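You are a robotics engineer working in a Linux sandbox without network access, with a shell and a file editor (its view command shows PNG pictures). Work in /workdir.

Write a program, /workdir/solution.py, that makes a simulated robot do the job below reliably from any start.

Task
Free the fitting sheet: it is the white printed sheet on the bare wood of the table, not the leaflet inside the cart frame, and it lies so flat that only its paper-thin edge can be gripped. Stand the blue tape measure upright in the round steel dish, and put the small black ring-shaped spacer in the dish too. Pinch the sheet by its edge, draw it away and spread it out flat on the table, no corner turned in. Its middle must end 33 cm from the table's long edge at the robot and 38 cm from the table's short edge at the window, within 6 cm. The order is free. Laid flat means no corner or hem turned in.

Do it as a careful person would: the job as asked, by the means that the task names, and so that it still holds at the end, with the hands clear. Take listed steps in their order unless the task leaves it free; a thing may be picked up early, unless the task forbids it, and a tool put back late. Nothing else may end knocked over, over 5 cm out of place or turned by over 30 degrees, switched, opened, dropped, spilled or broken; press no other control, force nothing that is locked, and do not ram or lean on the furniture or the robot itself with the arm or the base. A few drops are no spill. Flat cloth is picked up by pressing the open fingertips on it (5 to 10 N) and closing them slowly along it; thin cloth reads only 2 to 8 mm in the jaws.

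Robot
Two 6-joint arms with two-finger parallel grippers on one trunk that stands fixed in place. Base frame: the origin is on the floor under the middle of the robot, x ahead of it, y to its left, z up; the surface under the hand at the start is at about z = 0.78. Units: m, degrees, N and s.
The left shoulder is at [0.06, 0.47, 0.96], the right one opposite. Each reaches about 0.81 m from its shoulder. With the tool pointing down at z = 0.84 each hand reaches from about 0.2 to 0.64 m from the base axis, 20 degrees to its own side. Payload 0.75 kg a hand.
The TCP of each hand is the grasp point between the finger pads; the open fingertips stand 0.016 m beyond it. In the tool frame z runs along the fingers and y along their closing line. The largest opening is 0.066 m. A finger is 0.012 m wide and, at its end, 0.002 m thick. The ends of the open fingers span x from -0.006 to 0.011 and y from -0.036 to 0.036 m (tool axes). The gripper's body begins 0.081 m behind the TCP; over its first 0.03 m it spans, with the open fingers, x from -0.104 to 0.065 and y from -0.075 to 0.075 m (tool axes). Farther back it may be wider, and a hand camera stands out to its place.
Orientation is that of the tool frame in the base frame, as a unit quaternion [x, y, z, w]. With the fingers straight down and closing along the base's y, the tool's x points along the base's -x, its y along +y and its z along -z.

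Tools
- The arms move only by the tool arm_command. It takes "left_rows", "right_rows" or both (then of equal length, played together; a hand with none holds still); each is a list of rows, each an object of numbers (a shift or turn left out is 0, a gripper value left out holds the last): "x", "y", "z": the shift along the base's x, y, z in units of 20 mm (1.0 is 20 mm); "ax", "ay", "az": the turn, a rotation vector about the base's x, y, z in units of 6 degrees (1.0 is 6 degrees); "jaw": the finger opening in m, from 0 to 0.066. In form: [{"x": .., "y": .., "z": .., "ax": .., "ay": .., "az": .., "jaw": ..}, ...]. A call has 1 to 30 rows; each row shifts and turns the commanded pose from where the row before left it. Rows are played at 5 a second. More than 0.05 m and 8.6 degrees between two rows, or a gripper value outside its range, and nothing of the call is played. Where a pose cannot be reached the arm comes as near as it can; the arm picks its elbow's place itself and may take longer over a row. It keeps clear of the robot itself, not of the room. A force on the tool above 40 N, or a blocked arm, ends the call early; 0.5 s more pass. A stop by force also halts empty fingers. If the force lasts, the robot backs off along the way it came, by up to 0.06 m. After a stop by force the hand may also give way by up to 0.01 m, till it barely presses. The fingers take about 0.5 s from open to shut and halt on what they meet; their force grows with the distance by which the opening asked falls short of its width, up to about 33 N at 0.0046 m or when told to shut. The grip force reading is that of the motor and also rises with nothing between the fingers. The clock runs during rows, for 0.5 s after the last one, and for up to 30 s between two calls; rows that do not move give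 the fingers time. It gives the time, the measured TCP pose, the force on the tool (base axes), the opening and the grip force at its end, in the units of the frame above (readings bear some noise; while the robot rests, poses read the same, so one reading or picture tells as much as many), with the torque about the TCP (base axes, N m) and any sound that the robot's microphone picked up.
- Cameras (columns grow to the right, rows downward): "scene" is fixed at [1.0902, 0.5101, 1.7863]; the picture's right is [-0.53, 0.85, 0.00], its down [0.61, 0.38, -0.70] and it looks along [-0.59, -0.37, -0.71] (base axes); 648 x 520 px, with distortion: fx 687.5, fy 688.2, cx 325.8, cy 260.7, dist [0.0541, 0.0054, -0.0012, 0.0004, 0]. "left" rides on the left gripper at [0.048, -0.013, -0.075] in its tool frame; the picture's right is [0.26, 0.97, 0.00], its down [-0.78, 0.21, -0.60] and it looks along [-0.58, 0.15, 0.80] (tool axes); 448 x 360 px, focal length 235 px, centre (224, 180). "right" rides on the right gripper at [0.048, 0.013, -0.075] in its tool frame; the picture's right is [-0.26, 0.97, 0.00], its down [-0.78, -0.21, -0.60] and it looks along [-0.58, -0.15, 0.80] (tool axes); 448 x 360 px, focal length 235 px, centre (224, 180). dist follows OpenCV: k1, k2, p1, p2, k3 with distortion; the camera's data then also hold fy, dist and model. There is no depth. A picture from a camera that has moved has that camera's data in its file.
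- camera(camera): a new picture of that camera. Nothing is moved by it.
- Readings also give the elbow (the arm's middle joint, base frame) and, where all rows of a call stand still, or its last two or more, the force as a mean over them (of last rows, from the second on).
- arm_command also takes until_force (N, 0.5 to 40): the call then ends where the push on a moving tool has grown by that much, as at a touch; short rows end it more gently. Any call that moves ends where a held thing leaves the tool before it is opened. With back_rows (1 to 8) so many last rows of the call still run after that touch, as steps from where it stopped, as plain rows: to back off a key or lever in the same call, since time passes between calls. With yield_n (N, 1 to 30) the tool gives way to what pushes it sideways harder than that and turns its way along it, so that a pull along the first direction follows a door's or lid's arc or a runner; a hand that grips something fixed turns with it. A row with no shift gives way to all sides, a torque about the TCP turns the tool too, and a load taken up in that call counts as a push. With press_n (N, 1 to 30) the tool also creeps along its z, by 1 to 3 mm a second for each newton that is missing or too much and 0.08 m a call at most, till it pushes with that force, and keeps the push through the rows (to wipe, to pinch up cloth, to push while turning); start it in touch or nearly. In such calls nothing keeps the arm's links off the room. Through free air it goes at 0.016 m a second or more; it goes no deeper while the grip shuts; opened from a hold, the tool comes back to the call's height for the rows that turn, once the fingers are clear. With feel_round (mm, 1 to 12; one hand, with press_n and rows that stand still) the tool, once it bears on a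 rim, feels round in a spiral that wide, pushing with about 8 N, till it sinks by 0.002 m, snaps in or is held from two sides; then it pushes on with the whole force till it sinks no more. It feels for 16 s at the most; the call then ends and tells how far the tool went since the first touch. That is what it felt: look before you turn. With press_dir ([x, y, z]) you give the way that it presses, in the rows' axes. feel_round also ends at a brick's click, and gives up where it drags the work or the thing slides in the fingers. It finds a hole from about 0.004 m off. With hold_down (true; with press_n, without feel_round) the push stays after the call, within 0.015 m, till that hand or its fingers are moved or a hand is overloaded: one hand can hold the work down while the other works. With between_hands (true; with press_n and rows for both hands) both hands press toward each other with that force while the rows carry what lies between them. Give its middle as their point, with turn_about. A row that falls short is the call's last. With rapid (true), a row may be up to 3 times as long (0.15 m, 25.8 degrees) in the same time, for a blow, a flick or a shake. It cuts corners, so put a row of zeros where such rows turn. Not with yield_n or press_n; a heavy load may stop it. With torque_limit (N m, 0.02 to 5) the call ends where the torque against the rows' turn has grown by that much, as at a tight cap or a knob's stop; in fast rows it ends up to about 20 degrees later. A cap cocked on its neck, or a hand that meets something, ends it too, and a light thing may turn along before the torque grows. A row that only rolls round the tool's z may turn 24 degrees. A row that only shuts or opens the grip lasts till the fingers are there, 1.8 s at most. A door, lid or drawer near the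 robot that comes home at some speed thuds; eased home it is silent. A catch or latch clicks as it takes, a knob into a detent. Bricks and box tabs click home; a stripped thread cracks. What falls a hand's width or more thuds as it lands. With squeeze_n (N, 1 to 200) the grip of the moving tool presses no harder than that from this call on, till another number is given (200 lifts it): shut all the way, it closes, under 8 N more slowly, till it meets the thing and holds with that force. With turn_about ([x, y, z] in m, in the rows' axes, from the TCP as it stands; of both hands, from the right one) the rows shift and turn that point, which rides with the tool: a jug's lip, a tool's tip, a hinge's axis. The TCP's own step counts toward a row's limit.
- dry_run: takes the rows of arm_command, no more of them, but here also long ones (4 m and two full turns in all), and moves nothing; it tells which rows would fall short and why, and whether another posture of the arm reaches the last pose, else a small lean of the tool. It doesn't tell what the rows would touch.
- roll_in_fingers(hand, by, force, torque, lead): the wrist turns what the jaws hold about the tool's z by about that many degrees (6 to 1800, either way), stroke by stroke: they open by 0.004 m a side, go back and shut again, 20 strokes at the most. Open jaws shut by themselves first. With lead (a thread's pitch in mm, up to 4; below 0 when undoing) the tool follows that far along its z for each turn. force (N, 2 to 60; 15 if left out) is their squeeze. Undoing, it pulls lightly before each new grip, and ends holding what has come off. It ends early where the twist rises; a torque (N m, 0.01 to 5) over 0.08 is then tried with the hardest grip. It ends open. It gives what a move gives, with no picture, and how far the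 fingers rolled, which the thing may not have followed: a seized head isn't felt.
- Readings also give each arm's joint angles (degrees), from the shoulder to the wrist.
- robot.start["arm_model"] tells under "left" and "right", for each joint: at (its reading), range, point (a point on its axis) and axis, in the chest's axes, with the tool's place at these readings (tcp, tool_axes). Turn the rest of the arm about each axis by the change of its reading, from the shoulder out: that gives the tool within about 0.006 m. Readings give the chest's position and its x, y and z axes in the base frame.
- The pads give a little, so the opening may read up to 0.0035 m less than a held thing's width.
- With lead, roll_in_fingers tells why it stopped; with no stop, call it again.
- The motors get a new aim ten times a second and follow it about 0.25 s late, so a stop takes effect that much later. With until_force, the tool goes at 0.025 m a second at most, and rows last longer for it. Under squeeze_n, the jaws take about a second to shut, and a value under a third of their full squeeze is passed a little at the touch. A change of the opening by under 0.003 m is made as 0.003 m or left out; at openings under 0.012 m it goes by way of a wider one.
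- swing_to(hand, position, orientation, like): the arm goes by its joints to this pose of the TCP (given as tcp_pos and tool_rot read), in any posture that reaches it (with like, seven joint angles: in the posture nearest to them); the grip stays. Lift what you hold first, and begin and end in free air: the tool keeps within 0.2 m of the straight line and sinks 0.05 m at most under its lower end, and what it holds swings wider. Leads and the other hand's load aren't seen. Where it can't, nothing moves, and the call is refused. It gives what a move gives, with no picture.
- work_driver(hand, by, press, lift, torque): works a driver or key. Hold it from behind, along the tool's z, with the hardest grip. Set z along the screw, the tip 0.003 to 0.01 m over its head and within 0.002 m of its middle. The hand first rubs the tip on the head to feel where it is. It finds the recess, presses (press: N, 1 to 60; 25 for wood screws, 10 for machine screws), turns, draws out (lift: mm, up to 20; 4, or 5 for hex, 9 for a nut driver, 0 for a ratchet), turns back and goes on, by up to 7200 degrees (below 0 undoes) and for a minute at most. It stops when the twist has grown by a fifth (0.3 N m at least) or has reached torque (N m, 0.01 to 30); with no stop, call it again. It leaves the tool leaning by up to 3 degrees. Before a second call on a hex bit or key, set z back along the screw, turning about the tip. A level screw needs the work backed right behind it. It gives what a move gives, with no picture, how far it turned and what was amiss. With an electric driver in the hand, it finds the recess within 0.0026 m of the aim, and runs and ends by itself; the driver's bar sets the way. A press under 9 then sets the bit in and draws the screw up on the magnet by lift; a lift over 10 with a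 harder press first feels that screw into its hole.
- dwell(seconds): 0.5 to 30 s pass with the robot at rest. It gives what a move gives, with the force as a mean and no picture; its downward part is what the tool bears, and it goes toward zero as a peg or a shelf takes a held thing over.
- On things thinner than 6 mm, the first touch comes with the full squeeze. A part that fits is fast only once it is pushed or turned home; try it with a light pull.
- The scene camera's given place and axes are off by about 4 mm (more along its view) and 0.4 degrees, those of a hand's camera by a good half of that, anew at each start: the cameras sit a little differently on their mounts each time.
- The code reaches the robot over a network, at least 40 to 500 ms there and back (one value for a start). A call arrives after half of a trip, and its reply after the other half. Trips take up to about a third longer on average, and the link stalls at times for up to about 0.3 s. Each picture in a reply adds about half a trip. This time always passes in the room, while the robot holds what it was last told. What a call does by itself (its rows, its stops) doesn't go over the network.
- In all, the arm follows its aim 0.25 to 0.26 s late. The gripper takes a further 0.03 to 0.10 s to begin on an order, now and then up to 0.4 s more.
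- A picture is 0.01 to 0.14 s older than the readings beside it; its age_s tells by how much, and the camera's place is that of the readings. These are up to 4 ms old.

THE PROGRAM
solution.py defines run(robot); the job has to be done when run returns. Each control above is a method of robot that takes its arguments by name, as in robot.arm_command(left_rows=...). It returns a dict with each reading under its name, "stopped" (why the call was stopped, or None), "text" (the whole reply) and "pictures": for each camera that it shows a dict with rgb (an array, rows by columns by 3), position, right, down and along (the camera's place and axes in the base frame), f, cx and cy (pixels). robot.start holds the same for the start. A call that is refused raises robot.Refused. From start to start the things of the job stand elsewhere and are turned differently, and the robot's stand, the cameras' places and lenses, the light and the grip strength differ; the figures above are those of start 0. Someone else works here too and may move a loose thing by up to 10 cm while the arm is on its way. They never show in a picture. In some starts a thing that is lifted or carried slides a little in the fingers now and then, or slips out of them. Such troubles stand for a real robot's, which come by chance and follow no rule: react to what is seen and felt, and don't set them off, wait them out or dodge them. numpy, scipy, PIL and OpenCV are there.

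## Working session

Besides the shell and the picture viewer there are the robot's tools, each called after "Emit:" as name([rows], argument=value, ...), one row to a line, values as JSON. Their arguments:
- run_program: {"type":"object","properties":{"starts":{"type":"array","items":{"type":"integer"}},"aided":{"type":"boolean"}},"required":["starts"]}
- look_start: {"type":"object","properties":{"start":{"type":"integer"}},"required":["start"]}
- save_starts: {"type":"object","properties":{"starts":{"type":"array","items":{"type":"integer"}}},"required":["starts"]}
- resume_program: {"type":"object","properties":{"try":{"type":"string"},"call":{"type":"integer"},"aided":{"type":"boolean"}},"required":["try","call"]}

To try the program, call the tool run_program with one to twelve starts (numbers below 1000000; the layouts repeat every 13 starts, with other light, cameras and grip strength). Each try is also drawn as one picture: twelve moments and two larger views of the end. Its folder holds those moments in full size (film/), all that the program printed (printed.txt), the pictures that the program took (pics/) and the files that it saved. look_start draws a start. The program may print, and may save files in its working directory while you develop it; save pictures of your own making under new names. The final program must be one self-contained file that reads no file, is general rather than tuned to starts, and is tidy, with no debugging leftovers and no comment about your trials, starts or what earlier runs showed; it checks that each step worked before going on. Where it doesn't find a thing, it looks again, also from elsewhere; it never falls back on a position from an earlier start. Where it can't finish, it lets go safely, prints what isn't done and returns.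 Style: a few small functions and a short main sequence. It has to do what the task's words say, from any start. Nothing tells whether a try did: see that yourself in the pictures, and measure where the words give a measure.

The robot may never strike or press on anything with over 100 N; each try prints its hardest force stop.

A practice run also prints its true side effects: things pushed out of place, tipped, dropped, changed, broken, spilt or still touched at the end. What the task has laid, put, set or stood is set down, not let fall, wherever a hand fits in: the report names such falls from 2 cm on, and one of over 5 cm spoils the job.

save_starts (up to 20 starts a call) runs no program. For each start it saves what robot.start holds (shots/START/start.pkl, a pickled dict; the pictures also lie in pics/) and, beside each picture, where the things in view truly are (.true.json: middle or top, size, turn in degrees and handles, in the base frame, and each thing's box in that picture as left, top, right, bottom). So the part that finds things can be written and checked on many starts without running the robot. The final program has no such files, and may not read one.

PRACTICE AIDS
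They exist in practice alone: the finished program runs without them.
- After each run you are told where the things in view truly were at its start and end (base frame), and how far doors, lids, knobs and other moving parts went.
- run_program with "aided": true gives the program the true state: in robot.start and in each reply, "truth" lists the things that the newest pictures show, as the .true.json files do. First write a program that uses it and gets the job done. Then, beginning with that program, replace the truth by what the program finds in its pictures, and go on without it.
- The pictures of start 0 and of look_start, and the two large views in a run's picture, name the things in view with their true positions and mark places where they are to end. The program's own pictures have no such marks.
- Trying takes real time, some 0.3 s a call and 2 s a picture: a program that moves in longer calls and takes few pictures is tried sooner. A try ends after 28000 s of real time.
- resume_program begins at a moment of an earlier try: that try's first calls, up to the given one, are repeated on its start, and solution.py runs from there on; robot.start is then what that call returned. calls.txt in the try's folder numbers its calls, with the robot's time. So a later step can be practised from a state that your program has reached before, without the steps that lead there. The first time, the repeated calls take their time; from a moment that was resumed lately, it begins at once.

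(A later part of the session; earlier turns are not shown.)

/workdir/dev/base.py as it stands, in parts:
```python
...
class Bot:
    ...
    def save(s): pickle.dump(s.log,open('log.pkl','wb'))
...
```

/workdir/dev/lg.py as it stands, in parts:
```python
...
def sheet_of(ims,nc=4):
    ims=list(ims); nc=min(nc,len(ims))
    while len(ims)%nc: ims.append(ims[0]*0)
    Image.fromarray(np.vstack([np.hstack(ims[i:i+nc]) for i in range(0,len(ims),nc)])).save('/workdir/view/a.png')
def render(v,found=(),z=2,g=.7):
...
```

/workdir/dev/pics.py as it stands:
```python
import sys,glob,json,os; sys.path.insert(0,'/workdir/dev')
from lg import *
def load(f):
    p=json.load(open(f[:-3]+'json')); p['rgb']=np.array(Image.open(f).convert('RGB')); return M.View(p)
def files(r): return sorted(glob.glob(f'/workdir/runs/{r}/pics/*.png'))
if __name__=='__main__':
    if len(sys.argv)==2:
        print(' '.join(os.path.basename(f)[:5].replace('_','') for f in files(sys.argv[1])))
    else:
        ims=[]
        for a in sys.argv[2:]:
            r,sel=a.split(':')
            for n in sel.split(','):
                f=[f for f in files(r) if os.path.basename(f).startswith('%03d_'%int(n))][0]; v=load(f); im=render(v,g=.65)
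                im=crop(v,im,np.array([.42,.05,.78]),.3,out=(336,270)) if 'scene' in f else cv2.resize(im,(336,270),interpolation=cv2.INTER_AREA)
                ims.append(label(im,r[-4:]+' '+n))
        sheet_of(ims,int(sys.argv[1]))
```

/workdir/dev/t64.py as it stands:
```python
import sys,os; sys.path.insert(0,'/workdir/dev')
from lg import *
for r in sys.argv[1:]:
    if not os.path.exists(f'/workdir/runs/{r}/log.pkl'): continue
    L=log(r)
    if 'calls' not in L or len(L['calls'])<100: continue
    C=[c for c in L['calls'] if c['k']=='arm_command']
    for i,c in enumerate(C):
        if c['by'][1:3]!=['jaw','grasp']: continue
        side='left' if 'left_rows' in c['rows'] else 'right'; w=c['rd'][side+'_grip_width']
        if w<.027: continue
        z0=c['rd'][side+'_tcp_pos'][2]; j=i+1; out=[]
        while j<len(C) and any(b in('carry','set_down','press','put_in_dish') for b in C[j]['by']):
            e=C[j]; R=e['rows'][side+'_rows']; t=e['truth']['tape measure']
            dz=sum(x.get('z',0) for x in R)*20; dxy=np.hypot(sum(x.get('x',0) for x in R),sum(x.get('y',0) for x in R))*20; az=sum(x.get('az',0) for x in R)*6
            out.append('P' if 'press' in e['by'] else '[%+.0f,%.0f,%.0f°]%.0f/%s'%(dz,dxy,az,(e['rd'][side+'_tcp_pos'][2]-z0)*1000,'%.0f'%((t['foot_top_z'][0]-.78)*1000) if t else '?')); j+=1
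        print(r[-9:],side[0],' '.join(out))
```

```bash
cd /workdir && sed -i "s/('carry','set_down','press','put_in_dish')/('carry','set_down','press','put_in_dish','lift')/" dev/t64.py && python3 dev/t64.py $(ls runs | grep -E '^135_') | cut -c1-360; grep -h STOP runs/135_*/events.txt | cut -c1-200; grep -h TAPE_BUTTON runs/135_*/events.txt | awk '{print $(NF-1),$NF}' | paste -s; python3 dev/t65.py 135_start3036 >/dev/null; sed -n 1,200p runs/135_start3036/events.txt | tail -32 | cut -c1-150
```

```text
_start113 l [+42,0,0°]24/23 [+18,11,-0°]41/40 [-13,0,0°]40/39 [+1,67,-45°]40/40 [+1,72,-45°]40/40 [+2,65,-45°]38/40 [+4,5,-0°]38/40 [-6,2,1°]34/36 [-2,3,-0°]28/31 [+4,1,-0°]29/31 [+3,4,-0°]33/35 P P P
_start113 r [+42,0,0°]12/10 [+30,6,-0°]41/41 [-21,0,0°]41/40 [+1,18,25°]46/45 [+36,0,0°]69/69 [+13,1,-0°]71/71 [+11,2,0°]79/79 [+3,176,0°]103/102 [-49,4,-1°]72/67 [-18,2,0°]48/44 [+6,5,0°]53/49 P P P
_start114 l [+42,0,0°]28/26 [+14,8,0°]42/41 [-10,0,0°]42/40 [-0,70,-55°]40/35 [+2,74,-55°]41/28 [+1,69,-54°]41/19 [-9,2,-0°]37/16 [-5,5,0°]29/5 P P
_start114 r [+42,0,0°]10/7 [+32,5,0°]39/39 [-23,0,0°]35/35 [+7,80,31°]54/52 [-12,2,0°]43/41 [+39,0,-0°]61/58 [+21,1,-0°]73/71 [+9,1,0°]85/83 [-3,114,0°]93/91 [-39,2,-0°]76/73 [-22,1,0°]51/49 [+3,4,0°]54/53 P P P
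start2011 l [+42,0,0°]25/24 [+17,6,-0°]42/41 [-12,0,0°]43/42 [-0,69,-45°]40/41 [+2,73,-45°]42/42 [+0,69,-45°]39/41 [-7,3,-0°]38/39 [-6,5,0°]29/30 [+3,1,-0°]27/29 [+5,2,0°]28/30 P P P
start2011 r [+42,0,0°]11/9 [+31,6,-0°]42/42 [-22,0,0°]40/39 [+2,21,25°]49/48 [-7,3,-0°]42/42 [+40,0,-0°]61/61 [+21,3,0°]75/75 [+7,1,0°]86/86 [-4,178,-0°]98/97 [-44,2,0°]71/70 [-17,2,0°]51/51 [+3,3,0°]51/50 [+3,3,0°]54/53 P P P
start2013 l [+42,0,0°]21/20 [+21,4,-0°]42/43 [-15,0,0°]44/44 [-1,71,-45°]41/41 [+2,75,-45°]45/39 [-3,73,-45°]40/26 [-8,2,0°]34/20 [-2,2,0°]29/15 P P
start2013 r [+42,0,0°]12/10 [+30,4,0°]39/39 [-21,0,0°]38/37 [+4,36,45°]50/50 [-8,2,-0°]46/46 [+36,0,-0°]61/61 [+21,2,-0°]72/72 [+10,1,0°]86/86 [-4,157,-0°]96/95 [-42,5,0°]73/73 [-19,1,0°]49/50 [+5,4,-0°]51/51 [+3,2,0°]53/53 P P P
start3036 l [+42,0,0°]13/12 [+29,7,0°]41/40 [-20,0,0°]39/39 [+1,49,-53°]27/24 [+13,4,-1°]41/39 [+0,48,-52°]52/51 [-10,2,0°]52/51 [-11,3,0°]42/42 [+0,50,-53°]37/40 [-5,3,-1°]32/34 P P P
start3036 r [+42,0,0°]11/9 [+31,6,-0°]41/42 [-22,0,0°]41/40 [+1,16,18°]47/47 [+35,0,0°]59/59 [+23,3,0°]77/78 [+5,175,-0°]101/99 [-47,6,-0°]72/70 [-18,1,0°]51/49 [+3,4,0°]53/51 P P P
start3038 l [+42,0,0°]28/26 [+14,5,0°]41/40 [-10,0,0°]42/41 [-0,67,-46°]41/41 [+1,6,-0°]43/43 [-1,66,-46°]41/41 [+1,65,-46°]40/42 [-8,3,-1°]39/0 [-7,5,1°]37/0
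start3038 r [+42,0,0°]13/12 [+29,5,-0°]42/41 [-20,0,0°]37/36 [+5,28,35°]50/49 [-8,2,0°]46/46 [+36,0,-0°]63/63 [+19,3,0°]69/69 [+13,0,-0°]87/86 [-5,180,0°]98/96 [-44,2,-0°]71/69 [-17,1,-0°]51/50 [+3,3,0°]52/51 P P P
start3040 l [+42,0,0°]21/20 [+21,5,-0°]46/0 [-15,0,0°]47/0
start3040 l [+42,0,0°]19/9 [+23,5,0°]42/20 [-16,0,0°]44/20 [-1,73,-44°]42/19 [+1,7,-0°]43/20 [-1,71,-44°]43/14 [-1,74,-44°]40/4 [-8,3,-0°]36/-1 [-4,4,0°]33/0 P
start3040 r [+42,0,0°]14/12 [+28,5,-0°]41/41 [-20,0,0°]40/36 [+2,43,42°]45/42 [+37,0,1°]78/75 [+4,5,-0°]68/64 [+14,1,-0°]76/73 [+6,176,-0°]100/97 [-46,3,-0°]72/69 [-18,1,0°]48/46 [+6,3,-0°]52/49 [+2,2,0°]52/50 P P P
start3044 l [+42,0,0°]20/19 [+22,6,-0°]41/42 [-15,0,0°]43/43 [-1,54,-57°]43/27 [-1,57,-57°]41/17 [-9,3,-0°]33/5 P P
start3044 r [+42,0,0°]9/7 [+33,5,0°]43/42 [-23,0,0°]36/35 [+6,22,44°]53/53 [-11,0,0°]44/45 [+38,0,-0°]68/70 [+14,3,-0°]69/70 [+13,2,-0°]84/85 [-2,175,-0°]94/95 [-40,1,-0°]75/75 [-21,3,0°]50/52 [+4,4,-0°]54/55 P P P
108 130 STOP stopped in row 1 (left hand): the held thing left the tool; the commanded pose is now the measured one [0.3683, 0.0377, 0.8672] [-2.8, 1.9, -1.4] [0.0, -0.2, 0.03]
90 90 STOP stopped in row 1 (left hand): the held thing left the tool; the commanded pose is now the measured one [0.4318, 0.2366, 0.8693] [-0.7, 1.8, -0.7] [-0.27, -0.27, -0.16]
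94 0.85	93 0.86	80 0.86	77 0.83	87 0.85	94 0.85	89 0.86	87 0.87	76 0.68	85 0.64	97 0.72	99 0.79	96 0.72	96 0.68	84 0.71	82 0.8
99 113 see 25 tape measure [0.355, 0.041] -119 0.79 
99 113 >hover right tape measure
106 120 see 26 tape measure@close [0.371, 0.029, 0.775] 63 0.8 
112 125 see 27 tape measure@close [0.366, 0.027, 0.777] 66 0.77 
112 125 <hover True [0.349, -0.014, 0.886] 0.0661
112 125 >grasp right tape measure
115 128 see 28 tape measure@close [0.364, 0.031, 0.767] 74 0.71 
118 130 see 29 tape measure@close [0.362, 0.031, 0.771] 72 0.77 
121 134 <grasp True [0.363, 0.031, 0.814] 0.0322
121 134 >put_in_dish tape measure
122 134 see 30 DISH [0.369, -0.144] 0 0.67 
127 139 see 31 DISH [0.369, -0.144] 0 0.67 
130 143 >set_down right tape measure
136 155 <set_down True [0.385, -0.14, 0.838] 0.0318
136 155 <put_in_dish True
138 157 >seen_in_dish tape measure
144 165 see 32 DISH_CLOSE [0.386, -0.163, 0.782] 0 0.67 
144 165 see 32 tape measure@dish [0.395, -0.147] 85 0.91 
144 165 see 32 TAPE_BUTTON [0.399, -0.142] 76 0.68 
144 165 see 32 TAPE_ON_ITS_SIDE [0.373, -0.145] 0 0.56 NO
144 165 <seen_in_dish True
144 165 <stow None
144 165 >seen_in_dish spacer
146 166 see 33 DISH_CLOSE [0.387, -0.162, 0.781] 0 0.66 
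146 166 see 33 spacer@dish [0.347, -0.162] 0 0.81 
146 166 <seen_in_dish True
146 166 >seen_in_dish tape measure
148 168 see 34 DISH_CLOSE [0.386, -0.161, 0.783] 0 0.67 
148 168 see 34 tape measure@dish [0.394, -0.146] 86 0.91 
148 168 see 34 TAPE_BUTTON [0.399, -0.14] 85 0.64 
148 168 see 34 TAPE_ON_ITS_SIDE [0.373, -0.146] 0 0.59 NO
148 168 <seen_in_dish True
```

```bash
cd /workdir && cp dev/main.py solution.py && cp dev/main.py dev/main_136.py && python3 -c "import solution" && awk 'length>120' solution.py | wc -l && grep -nE "open\(|pickle|truth|import " solution.py
```

```text
0
6:from collections import namedtuple
8:import cv2
9:import numpy as np
10:from scipy.spatial.transform import Rotation
```

Emit:
run_program(starts=[3054,3055,3056,3057,3058,3059,3060,3061,3062,3063,3064,3065])

```text
start 3054: the program ran to its end; ended at 339 s after 237 calls; force stops 0; side effects: none; picture: runs/136_start3054/film.png
truly, at the start (base frame, m): tape measure middle [0.423, 0.082, 0.814], turned -57.0 degrees; parts dish top [0.38, -0.14, 0.802], turned 90.0 degrees; wheel spacer middle [0.459, 0.16, 0.791], turned 158.0 degrees; wheel fitting sheet middle [0.415, 0.135, 0.78], its own corners [[0.533, 0.001, 0.78], [0.513, 0.284, 0.78], [0.297, 0.269, 0.78], [0.317, -0.014, 0.78]], 100% lying open; assembly table right end top [0.61, 0.14, 0.78], turned 90.0 degrees; steel parts dish middle [0.38, -0.14, 0.809], turned 90.0 degrees; lock nut middle [0.513, -0.218, 0.849], turned 90.0 degrees; tow handle middle [0.762, 0.4, 0.793], turned 90.0 degrees
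truly, at the end (base frame, m): tape measure middle [0.392, -0.129, 0.836], turned -85.0 degrees; parts dish top [0.38, -0.14, 0.802], turned 90.0 degrees; wheel spacer middle [0.341, -0.137, 0.813], turned 69.0 degrees; wheel fitting sheet middle [0.573, 0.148, 0.78], its own corners [[0.681, 0.006, 0.78], [0.68, 0.29, 0.78], [0.464, 0.289, 0.78], [0.465, 0.005, 0.78]], 100% lying open; assembly table right end top [0.61, 0.14, 0.78], turned 90.0 degrees; steel parts dish middle [0.38, -0.14, 0.809], turned 90.0 degrees; lock nut middle [0.513, -0.218, 0.849], turned 90.0 degrees

start 3055: the program ran to its end; ended at 256 s after 209 calls; force stops 0; side effects: none; picture: runs/136_start3055/film.png
truly, at the start (base frame, m): tape measure middle [0.447, 0.099, 0.814], turned -138.0 degrees; parts dish top [0.38, -0.14, 0.802], turned 90.0 degrees; wheel spacer middle [0.373, 0.06, 0.791], turned -141.0 degrees; wheel fitting sheet middle [0.415, 0.135, 0.78], its own corners [[0.533, 0.001, 0.78], [0.513, 0.284, 0.78], [0.297, 0.269, 0.78], [0.317, -0.014, 0.78]], 100% lying open; assembly table right end top [0.61, 0.14, 0.78], turned 90.0 degrees; steel parts dish middle [0.38, -0.14, 0.809], turned 90.0 degrees; lock nut middle [0.512, -0.218, 0.849], turned 90.0 degrees; lock nut middle [0.333, -0.542, 0.849], turned 90.0 degrees
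truly, at the end (base frame, m): tape measure middle [0.396, -0.133, 0.836], turned 91.0 degrees; wheel spacer middle [0.349, -0.139, 0.813], turned 159.0 degrees; wheel fitting sheet middle [0.566, 0.15, 0.78], its own corners [[0.671, 0.006, 0.78], [0.678, 0.29, 0.78], [0.462, 0.295, 0.78], [0.455, 0.011, 0.78]], 100% lying open; assembly table right end top [0.61, 0.14, 0.78], turned 90.0 degrees; steel parts dish middle [0.38, -0.14, 0.809], turned 90.0 degrees; lock nut middle [0.512, -0.218, 0.849], turned 90.0 degrees; lock nut middle [0.333, -0.542, 0.849], turned 90.0 degrees

start 3056: the program ran to its end; ended at 241 s after 214 calls; force stops 0; side effects: none; picture: runs/136_start3056/film.png
truly, at the start (base frame, m): tape measure middle [0.402, 0.086, 0.814], turned -147.0 degrees; parts dish top [0.38, -0.14, 0.802], turned 90.0 degrees; wheel spacer middle [0.484, 0.159, 0.791], turned -96.0 degrees; wheel fitting sheet middle [0.415, 0.135, 0.78], its own corners [[0.533, 0.001, 0.78], [0.513, 0.284, 0.78], [0.297, 0.269, 0.78], [0.317, -0.014, 0.78]], 100% lying open; assembly table right end top [0.61, 0.14, 0.78], turned 90.0 degrees; steel parts dish middle [0.38, -0.14, 0.809], turned 90.0 degrees; lock nut middle [0.512, -0.218, 0.849], turned 90.0 degrees; tow handle middle [0.763, 0.4, 0.793], turned 90.0 degrees
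truly, at the end (base frame, m): tape measure middle [0.395, -0.14, 0.836], turned -93.0 degrees; parts dish top [0.38, -0.14, 0.802], turned 90.0 degrees; wheel spacer middle [0.343, -0.135, 0.813], turned -176.0 degrees; wheel fitting sheet middle [0.574, 0.142, 0.78], its own corners [[0.678, -0.004, 0.78], [0.687, 0.28, 0.78], [0.471, 0.287, 0.78], [0.462, 0.003, 0.78]], 100% lying open; assembly table right end top [0.61, 0.14, 0.78], turned 90.0 degrees; steel parts dish middle [0.38, -0.14, 0.809], turned 90.0 degrees; lock nut middle [0.512, -0.218, 0.849], turned 90.0 degrees

start 3057: the program ran to its end; ended at 305 s after 240 calls; force stops 0; side effects: none; picture: runs/136_start3057/film.png
truly, at the start (base frame, m): tape measure middle [0.375, 0.137, 0.814], turned -13.0 degrees; parts dish top [0.38, -0.14, 0.802], turned 90.0 degrees; wheel spacer middle [0.517, 0.082, 0.791], turned 149.0 degrees; wheel fitting sheet middle [0.415, 0.135, 0.78], its own corners [[0.533, 0.001, 0.78], [0.513, 0.284, 0.78], [0.297, 0.269, 0.78], [0.317, -0.014, 0.78]], 100% lying open; assembly table right end top [0.61, 0.14, 0.78], turned 90.0 degrees; steel parts dish middle [0.38, -0.14, 0.809], turned 90.0 degrees; lock nut middle [0.512, -0.218, 0.849], turned 90.0 degrees
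truly, at the end (base frame, m): tape measure middle [0.398, -0.135, 0.836], turned -83.0 degrees; parts dish top [0.38, -0.14, 0.802], turned 90.0 degrees; wheel spacer middle [0.35, -0.137, 0.813], turned 86.0 degrees; wheel fitting sheet middle [0.569, 0.157, 0.78], its own corners [[0.678, 0.015, 0.78], [0.676, 0.299, 0.78], [0.46, 0.298, 0.78], [0.462, 0.014, 0.78]], 100% lying open; assembly table right end top [0.61, 0.14, 0.78], turned 90.0 degrees; steel parts dish middle [0.38, -0.14, 0.809], turned 90.0 degrees; lock nut middle [0.512, -0.218, 0.849], turned 90.0 degrees

start 3058: the program ran to its end; ended at 288 s after 212 calls; force stops 0; side effects: none; picture: runs/136_start3058/film.png
truly, at the start (base frame, m): tape measure middle [0.367, 0.205, 0.814], turned 169.0 degrees; parts dish top [0.38, -0.19, 0.802], turned 90.0 degrees; wheel spacer middle [0.479, 0.034, 0.791], turned 86.0 degrees; wheel fitting sheet middle [0.415, 0.085, 0.78], its own corners [[0.533, -0.049, 0.78], [0.513, 0.234, 0.78], [0.297, 0.219, 0.78], [0.317, -0.064, 0.78]], 100% lying open; assembly table right end top [0.61, 0.09, 0.78], turned 90.0 degrees; steel parts dish middle [0.38, -0.19, 0.809], turned 90.0 degrees; lock nut middle [0.513, -0.268, 0.849], turned 90.0 degrees; tow handle middle [0.762, 0.35, 0.793], turned 90.0 degrees
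truly, at the end (base frame, m): tape measure middle [0.4, -0.185, 0.836], turned 93.0 degrees; parts dish top [0.38, -0.189, 0.802], turned 90.0 degrees; wheel spacer middle [0.348, -0.185, 0.813], turned 25.0 degrees; wheel fitting sheet middle [0.571, 0.09, 0.78], its own corners [[0.679, -0.052, 0.78], [0.679, 0.232, 0.78], [0.463, 0.232, 0.78], [0.463, -0.052, 0.78]], 100% lying open; assembly table right end top [0.61, 0.09, 0.78], turned 90.0 degrees; steel parts dish middle [0.38, -0.189, 0.809], turned 90.0 degrees; lock nut middle [0.513, -0.268, 0.849], turned 90.0 degrees

start 3059: the program ran to its end; ended at 288 s after 243 calls; force stops 0; side effects: none; picture: runs/136_start3059/film.png
truly, at the start (base frame, m): tape measure middle [0.485, 0.204, 0.814], turned 78.0 degrees; parts dish top [0.38, -0.09, 0.802], turned 90.0 degrees; wheel spacer middle [0.473, 0.061, 0.791], turned 145.0 degrees; wheel fitting sheet middle [0.415, 0.185, 0.78], its own corners [[0.533, 0.051, 0.78], [0.513, 0.334, 0.78], [0.297, 0.319, 0.78], [0.317, 0.036, 0.78]], 100% lying open; assembly table right end top [0.61, 0.19, 0.78], turned 90.0 degrees; steel parts dish middle [0.38, -0.09, 0.809], turned 90.0 degrees; lock nut middle [0.512, -0.168, 0.849], turned 90.0 degrees; tow handle middle [0.763, 0.45, 0.793], turned 90.0 degrees; instruction leaflet middle [0.566, -0.418, 0.797], its own corners [[0.63, -0.584, 0.79], [0.707, -0.311, 0.788], [0.501, -0.253, 0.806], [0.424, -0.526, 0.801]], 100% lying open
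truly, at the end (base frame, m): tape measure middle [0.4, -0.082, 0.836], turned 89.0 degrees; wheel spacer middle [0.349, -0.091, 0.813], turned 81.0 degrees; wheel fitting sheet middle [0.58, 0.194, 0.78], its own corners [[0.689, 0.053, 0.78], [0.686, 0.337, 0.78], [0.47, 0.335, 0.78], [0.473, 0.051, 0.78]], 100% lying open; assembly table right end top [0.61, 0.19, 0.78], turned 90.0 degrees; steel parts dish middle [0.38, -0.09, 0.809], turned 90.0 degrees; lock nut middle [0.512, -0.168, 0.849], turned 90.0 degrees

start 3060: the program ran to its end; ended at 292 s after 219 calls; force stops 0; side effects: none; picture: runs/136_start3060/film.png
truly, at the start (base frame, m): tape measure middle [0.333, 0.233, 0.814], turned 15.0 degrees; parts dish top [0.38, -0.14, 0.802], turned 90.0 degrees; wheel spacer middle [0.479, 0.004, 0.791], turned -67.0 degrees; wheel fitting sheet middle [0.415, 0.135, 0.78], its own corners [[0.533, 0.001, 0.78], [0.513, 0.284, 0.78], [0.297, 0.269, 0.78], [0.317, -0.014, 0.78]], 100% lying open; assembly table right end top [0.61, 0.14, 0.78], turned 90.0 degrees; steel parts dish middle [0.38, -0.14, 0.809], turned 90.0 degrees; lock nut middle [0.512, -0.218, 0.849], turned 90.0 degrees; tow handle middle [0.763, 0.4, 0.793], turned 90.0 degrees
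truly, at the end (base frame, m): tape measure middle [0.392, -0.136, 0.836], turned -89.0 degrees; wheel spacer middle [0.351, -0.141, 0.813], turned -112.0 degrees; wheel fitting sheet middle [0.568, 0.147, 0.78], its own corners [[0.677, 0.006, 0.78], [0.675, 0.29, 0.78], [0.459, 0.289, 0.78], [0.461, 0.005, 0.78]], 100% lying open; assembly table right end top [0.61, 0.14, 0.78], turned 90.0 degrees; steel parts dish middle [0.38, -0.14, 0.809], turned 90.0 degrees; lock nut middle [0.512, -0.218, 0.849], turned 90.0 degrees

start 3061: the program ran to its end; ended at 331 s after 245 calls; force stops 0; side effects: none; picture: runs/136_start3061/film.png
truly, at the start (base frame, m): tape measure middle [0.367, 0.173, 0.814], turned 39.0 degrees; parts dish top [0.38, -0.14, 0.802], turned 90.0 degrees; wheel spacer middle [0.377, 0.079, 0.791], turned 33.0 degrees; wheel fitting sheet middle [0.415, 0.135, 0.78], its own corners [[0.533, 0.001, 0.78], [0.513, 0.284, 0.78], [0.297, 0.269, 0.78], [0.317, -0.014, 0.78]], 100% lying open; assembly table right end top [0.61, 0.14, 0.78], turned 90.0 degrees; steel parts dish middle [0.38, -0.14, 0.809], turned 90.0 degrees; lock nut middle [0.513, -0.218, 0.849], turned 90.0 degrees; tow handle middle [0.762, 0.4, 0.793], turned 90.0 degrees
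truly, at the end (base frame, m): tape measure middle [0.388, -0.137, 0.836], turned -91.0 degrees; wheel spacer middle [0.334, -0.142, 0.813], turned -24.0 degrees; wheel fitting sheet middle [0.573, 0.153, 0.78], its own corners [[0.68, 0.011, 0.78], [0.681, 0.295, 0.78], [0.465, 0.296, 0.78], [0.464, 0.012, 0.78]], 100% lying open; assembly table right end top [0.61, 0.14, 0.78], turned 90.0 degrees; steel parts dish middle [0.375, -0.142, 0.809], turned 89.0 degrees; lock nut middle [0.513, -0.218, 0.849], turned 90.0 degrees

start 3062: the program ran to its end; ended at 288 s after 261 calls; force stops 0; side effects: none; picture: runs/136_start3062/film.png
truly, at the start (base frame, m): tape measure middle [0.456, 0.156, 0.814], turned 43.0 degrees; parts dish top [0.38, -0.14, 0.802], turned 90.0 degrees; wheel spacer middle [0.474, 0.057, 0.791], turned -69.0 degrees; wheel fitting sheet middle [0.415, 0.135, 0.78], its own corners [[0.533, 0.001, 0.78], [0.513, 0.284, 0.78], [0.297, 0.269, 0.78], [0.317, -0.014, 0.78]], 100% lying open; assembly table right end top [0.61, 0.14, 0.78], turned 90.0 degrees; steel parts dish middle [0.38, -0.14, 0.809], turned 90.0 degrees; lock nut middle [0.512, -0.218, 0.849], turned 90.0 degrees; tow handle middle [0.763, 0.4, 0.793], turned 90.0 degrees
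truly, at the end (base frame, m): tape measure middle [0.405, -0.13, 0.836], turned -93.0 degrees; parts dish top [0.38, -0.14, 0.802], turned 90.0 degrees; wheel spacer middle [0.344, -0.141, 0.813], turned -135.0 degrees; wheel fitting sheet middle [0.572, 0.148, 0.78], its own corners [[0.676, 0.003, 0.78], [0.683, 0.287, 0.78], [0.467, 0.292, 0.78], [0.46, 0.008, 0.78]], 100% lying open; assembly table right end top [0.61, 0.14, 0.78], turned 90.0 degrees; steel parts dish middle [0.38, -0.14, 0.809], turned 90.0 degrees; lock nut middle [0.512, -0.218, 0.849], turned 90.0 degrees

start 3063: the program ran to its end; ended at 332 s after 255 calls; force stops 0; side effects: none; picture: runs/136_start3063/film.png
truly, at the start (base frame, m): tape measure middle [0.332, 0.044, 0.814], turned -81.0 degrees; parts dish top [0.38, -0.19, 0.802], turned 90.0 degrees; wheel spacer middle [0.429, 0.102, 0.791], turned 131.0 degrees; wheel fitting sheet middle [0.415, 0.085, 0.78], its own corners [[0.533, -0.049, 0.78], [0.513, 0.234, 0.78], [0.297, 0.219, 0.78], [0.317, -0.064, 0.78]], 100% lying open; assembly table right end top [0.61, 0.09, 0.78], turned 90.0 degrees; steel parts dish middle [0.38, -0.19, 0.809], turned 90.0 degrees; lock nut middle [0.512, -0.268, 0.849], turned 90.0 degrees; tow handle middle [0.763, 0.35, 0.793], turned 90.0 degrees
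truly, at the end (base frame, m): tape measure middle [0.399, -0.184, 0.836], turned -93.0 degrees; parts dish top [0.38, -0.19, 0.802], turned 90.0 degrees; wheel spacer middle [0.346, -0.188, 0.813], turned 63.0 degrees; wheel fitting sheet middle [0.574, 0.103, 0.78], its own corners [[0.68, -0.041, 0.78], [0.684, 0.243, 0.78], [0.468, 0.246, 0.78], [0.464, -0.038, 0.78]], 100% lying open; assembly table right end top [0.61, 0.09, 0.78], turned 90.0 degrees; steel parts dish middle [0.38, -0.19, 0.809], turned 90.0 degrees; lock nut middle [0.512, -0.268, 0.849], turned 90.0 degrees

start 3064: the program ran to its end; ended at 372 s after 281 calls; force stops 0; side effects: none; picture: runs/136_start3064/film.png
truly, at the start (base frame, m): tape measure middle [0.349, 0.246, 0.814], turned -165.0 degrees; parts dish top [0.38, -0.14, 0.802], turned 90.0 degrees; wheel spacer middle [0.364, 0.129, 0.791], turned -128.0 degrees; wheel fitting sheet middle [0.415, 0.135, 0.78], its own corners [[0.533, 0.001, 0.78], [0.513, 0.284, 0.78], [0.297, 0.269, 0.78], [0.317, -0.014, 0.78]], 100% lying open; assembly table right end top [0.61, 0.14, 0.78], turned 90.0 degrees; steel parts dish middle [0.38, -0.14, 0.809], turned 90.0 degrees; lock nut middle [0.512, -0.218, 0.849], turned 90.0 degrees; tow handle middle [0.763, 0.4, 0.793], turned 90.0 degrees
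truly, at the end (base frame, m): tape measure middle [0.393, -0.132, 0.836], turned 88.0 degrees; parts dish top [0.38, -0.14, 0.802], turned 90.0 degrees; wheel spacer middle [0.346, -0.133, 0.813], turned 164.0 degrees; wheel fitting sheet middle [0.572, 0.15, 0.78], its own corners [[0.675, 0.004, 0.78], [0.684, 0.288, 0.78], [0.468, 0.295, 0.78], [0.459, 0.011, 0.78]], 100% lying open; assembly table right end top [0.61, 0.14, 0.78], turned 90.0 degrees; steel parts dish middle [0.38, -0.14, 0.809], turned 90.0 degrees; lock nut middle [0.512, -0.218, 0.849], turned 90.0 degrees

start 3065: the program ran to its end; ended at 415 s after 262 calls; force stops 0; side effects: none; picture: runs/136_start3065/film.png
truly, at the start (base frame, m): tape measure middle [0.307, 0.281, 0.814], turned 45.0 degrees; parts dish top [0.38, -0.09, 0.802], turned 90.0 degrees; wheel spacer middle [0.513, 0.054, 0.791], turned 73.0 degrees; wheel fitting sheet middle [0.415, 0.185, 0.78], its own corners [[0.533, 0.051, 0.78], [0.513, 0.334, 0.78], [0.297, 0.319, 0.78], [0.317, 0.036, 0.78]], 100% lying open; assembly table right end top [0.61, 0.19, 0.78], turned 90.0 degrees; steel parts dish middle [0.38, -0.09, 0.809], turned 90.0 degrees; lock nut middle [0.512, -0.168, 0.849], turned 90.0 degrees; tow handle middle [0.763, 0.45, 0.793], turned 90.0 degrees; lock nut middle [0.333, -0.492, 0.849], turned 90.0 degrees; instruction leaflet middle [0.566, -0.418, 0.797], its own corners [[0.63, -0.584, 0.79], [0.707, -0.311, 0.788], [0.501, -0.253, 0.806], [0.424, -0.526, 0.801]], 100% lying open
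truly, at the end (base frame, m): tape measure middle [0.4, -0.093, 0.836], turned 93.0 degrees; parts dish top [0.38, -0.09, 0.802], turned 90.0 degrees; wheel spacer middle [0.35, -0.083, 0.813], turned -2.0 degrees; wheel fitting sheet middle [0.571, 0.21, 0.78], its own corners [[0.68, 0.069, 0.78], [0.678, 0.353, 0.78], [0.462, 0.351, 0.78], [0.464, 0.067, 0.78]], 100% lying open; assembly table right end top [0.61, 0.19, 0.78], turned 90.0 degrees; steel parts dish middle [0.38, -0.09, 0.809], turned 90.0 degrees; lock nut middle [0.333, -0.492, 0.849], turned 90.0 degrees; lock nut middle [0.512, -0.168, 0.849], turned 90.0 degrees
```

```bash
cd /workdir && for r in runs/136_*; do cmp solution.py $r/solution.py; echo -n "$(wc -c < $r/printed.txt) "; done; echo; ls runs/136_start3054/film; python3 - <<'EOF'
import glob,numpy as np,cv2
from PIL import Image
S=[(.573,.148,.14),(.566,.15,.14),(.574,.142,.14),(.569,.157,.14),(.571,.09,.09),(.58,.194,.19),(.568,.147,.14),(.573,.153,.14),(.572,.148,.14),(.574,.103,.09),(.572,.15,.14),(.571,.21,.19)]
print([round(100*float(np.hypot(x-.61,y-g)),1) for x,y,g in S])
ims=[]
for r in sorted(glob.glob('runs/136_*')):
    f=sorted(glob.glob(r+'/film/*'))
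    f=[x for x in f if 'scene' in x] or f
    im=np.array(Image.open(f[-1]).convert('RGB')); h,w=im.shape[:2]
    im=(255*(im/255.)**.75).astype(np.uint8)[int(.33*h):int(.95*h),int(.08*w):int(.88*w)]
    im=cv2.resize(im,(400,250),interpolation=cv2.INTER_AREA); cv2.putText(im,r[-4:],(3,15),0,.5,(255,255,0),1); ims.append(im)
Image.fromarray(np.vstack([np.hstack(ims[i:i+3]) for i in range(0,12,3)])).save('view/a.png')
EOF
for r in 136_start3061 136_start3062 136_start3063 136_start3064 136_start3065; do python3 dev/pics.py $r; done | cut -c1-420
```

```text
0 0 0 0 0 0 0 0 0 0 0 0 
00_0s.png
01_17s.png
02_39s.png
03_70s.png
04_115s.png
05_142s.png
06_201s.png
07_253s.png
08_309s.png
09_319s.png
10_337s.png
11_339s.png
[3.8, 4.5, 3.6, 4.4, 3.9, 3.0, 4.3, 3.9, 3.9, 3.8, 3.9, 4.4]
000l 000r 000s 004s 005s 006s 007s 012r 013s 015s 016s 017s 023r 026r 028r 032s 039s 058r 063r 064s 066s 067s 073l 075l 078l 104s 105s 110r 118r 121r 123r 126s 131s 151r 153r 155r 157s 160l 175s 179l 194s 198l 213s 217l 233l 238l 243l 245l 250l 253s 256s 258s 260s 262s 264s 271s 272s 273s 274s 275s
000l 000r 000s 004s 005s 006s 007s 011r 012s 014s 015s 016s 022l 027l 031l 033l 057s 058s 059s 065r 068r 070r 074s 080s 099r 104r 105s 107s 108s 114l 121l 124l 128l 155s 156s 163r 169r 172r 174r 178s 184s 204r 207r 209r 212s 215l 230s 234l 252l 256l 260l 263l 269l 271s 273s 275s 277s 279s 281s 288s 289s 290s 291s 292s
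000l 000r 000s 004s 005s 006s 007s 013r 014s 016s 017s 018s 026r 033r 035r 038r 042s 049s 070r 077r 078s 080s 081s 087l 090l 092l 113s 114s 119r 123r 125r 128s 134s 151r 153r 156r 158s 162l 179s 183l 198s 202l 217s 221l 235l 242l 246l 251l 260l 262s 265s 267s 269s 271s 273s 280s 281s 282s 283s 284s
000l 000r 000s 004s 005s 006s 007s 012r 013s 015s 016s 017s 021l 027l 031l 033l 051s 052s 053s 061r 064r 067r 070s 078s 098r 103r 104s 106s 107s 112l 117l 121l 124l 148s 149s 154r 158r 161r 164s 169s 189r 191r 193r 196s 200l 215s 219l 234s 238l 252s 256l 271l 277l 282l 284l 289l 291s 294s 296s 298s 300s 302s 309s 310s 311s 312s 313s
000l 000r 000s 004s 005s 006s 007s 012r 013s 015s 016s 017s 025l 034l 036l 039l 064s 065s 066s 072r 079r 082r 085r 089s 095s 114r 119r 120s 122s 123s 128l 135l 138l 140l 162s 163s 168r 176r 179r 183r 187s 194s 209r 212r 214r 216s 220l 235s 239l 253l 256l 263l 265l 273l 276s 278s 280s 282s 284s 286s 292s 293s 294s 295s 296s
```

View /workdir/view/a.png

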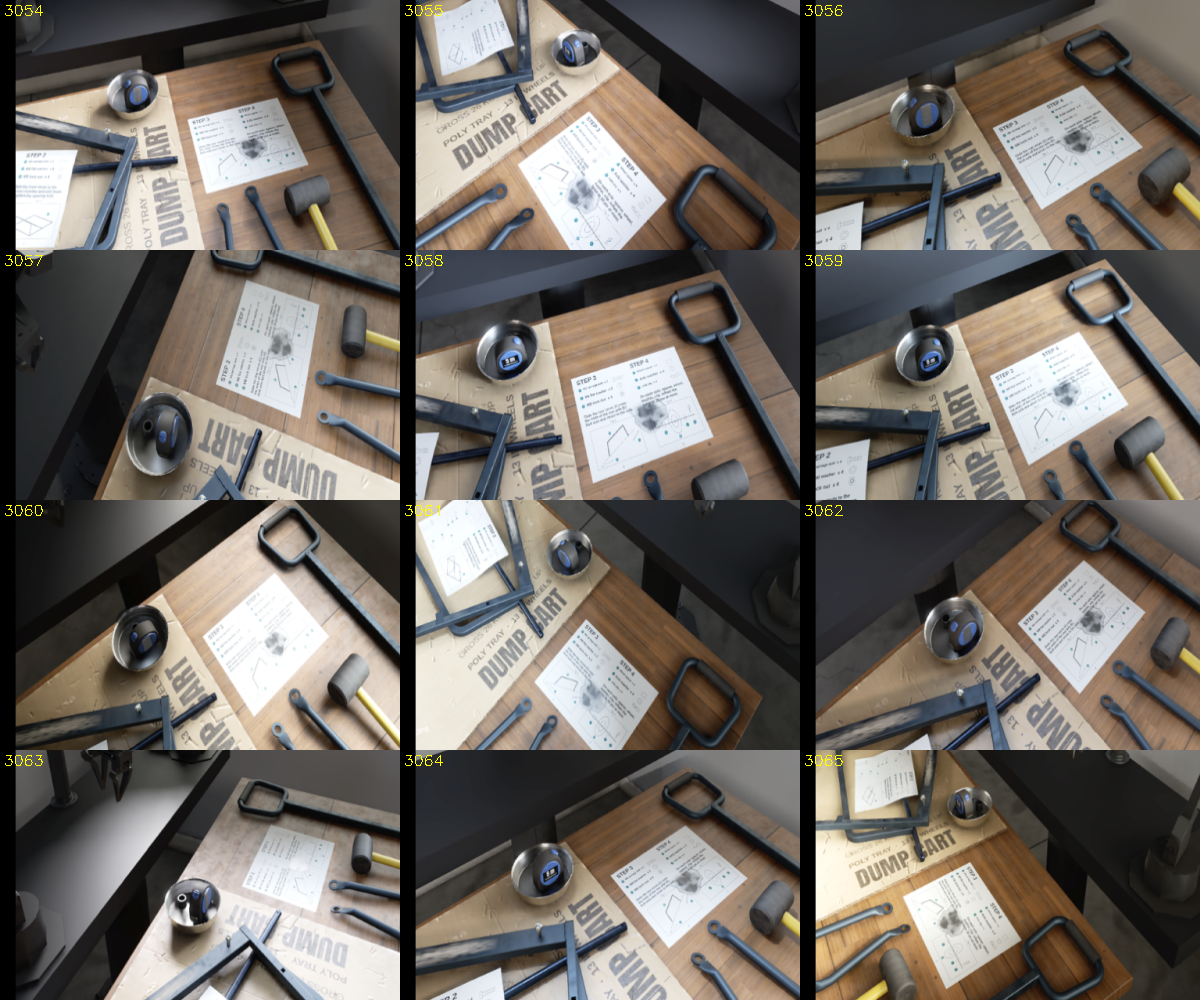

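```bash
cd /workdir && for n in 3054 3055 3056 3057 3058 3059 3060; do echo -n "$n: "; python3 dev/pics.py 136_start$n | cut -c36-330; done; cmp solution.py dev/main.py && echo "solution.py is the clean program"
```

```text
3054: 011r 013s 015s 016s 017s 023l 026l 029l 055s 056s 057s 063r 066r 069r 072s 079s 101r 106r 107s 109s 110s 116l 119l 121l 140s 141s 146r 150r 152r 155s 161s 179r 181r 183r 185s 189l 204s 208l 224l 230l 235l 237l 243l 245s 248s 250s 252s 254s 256s 263s 264s 265s 266s 267s
3055: 011r 012s 014s 015s 016s 022r 025r 027r 031s 038s 058r 063r 064s 066s 067s 073l 076l 080l 106s 107s 112r 116r 118r 121s 126s 148r 150r 152r 154s 157l 172s 176l 193l 196l 203l 206l 212l 215s 217s 219s 221s 223s 225s 231s 232s 233s 234s 235s
3056: 011r 012s 014s 015s 016s 024r 027r 030r 034s 041s 061r 065r 066s 068s 069s 075l 078l 080l 104s 105s 111r 114r 116r 120s 128s 148r 150r 152r 155s 159l 174s 178l 196l 201l 206l 209l 216l 218s 221s 223s 225s 227s 229s 237s 238s 239s 240s 241s
3057: 011r 012s 014s 015s 016s 022l 028l 031l 035l 055s 056s 057s 063r 066r 068r 072s 078s 103r 106r 107s 109s 110s 116l 119l 121l 143s 144s 149r 153r 155r 158s 163s 181r 183r 185r 187s 190l 205s 209l 224l 228l 234l 237l 243l 245l 247s 250s 252s 254s 256s 258s 264s 265s 266s 267s 268s
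3058: 012r 013s 015s 016s 017s 023r 026r 029r 032s 040s 059r 065r 066s 068s 069s 073l 081l 084l 087l 113s 114s 119r 123r 125r 128s 133s 154r 156r 158r 160s 164l 179s 183l 199l 203l 207l 209l 215l 217s 220s 222s 224s 226s 228s 235s 236s 237s 238s 239s
3059: 011r 012s 014s 015s 016s 022l 025l 027l 052s 053s 054s 060r 063r 065r 069s 075s 094r 099r 100s 102s 103s 109l 111l 113l 136s 137s 142r 146r 148r 151s 157s 178r 181r 183r 185s 189l 204s 208l 224l 227l 233l 237l 246l 248s 251s 253s 255s 257s 259s 266s 267s 268s 269s 270s
3060: 012r 013s 015s 016s 017s 023r 026r 029r 032s 040s 060r 067r 068s 070s 071s 077l 083l 085l 088l 113s 114s 119r 127r 131r 133r 136s 142s 162r 164r 166r 168s 171l 186s 190l 205l 211l 215l 217l 223l 225s 228s 230s 232s 234s 236s 243s 244s 245s 246s 247s
solution.py is the clean program
```

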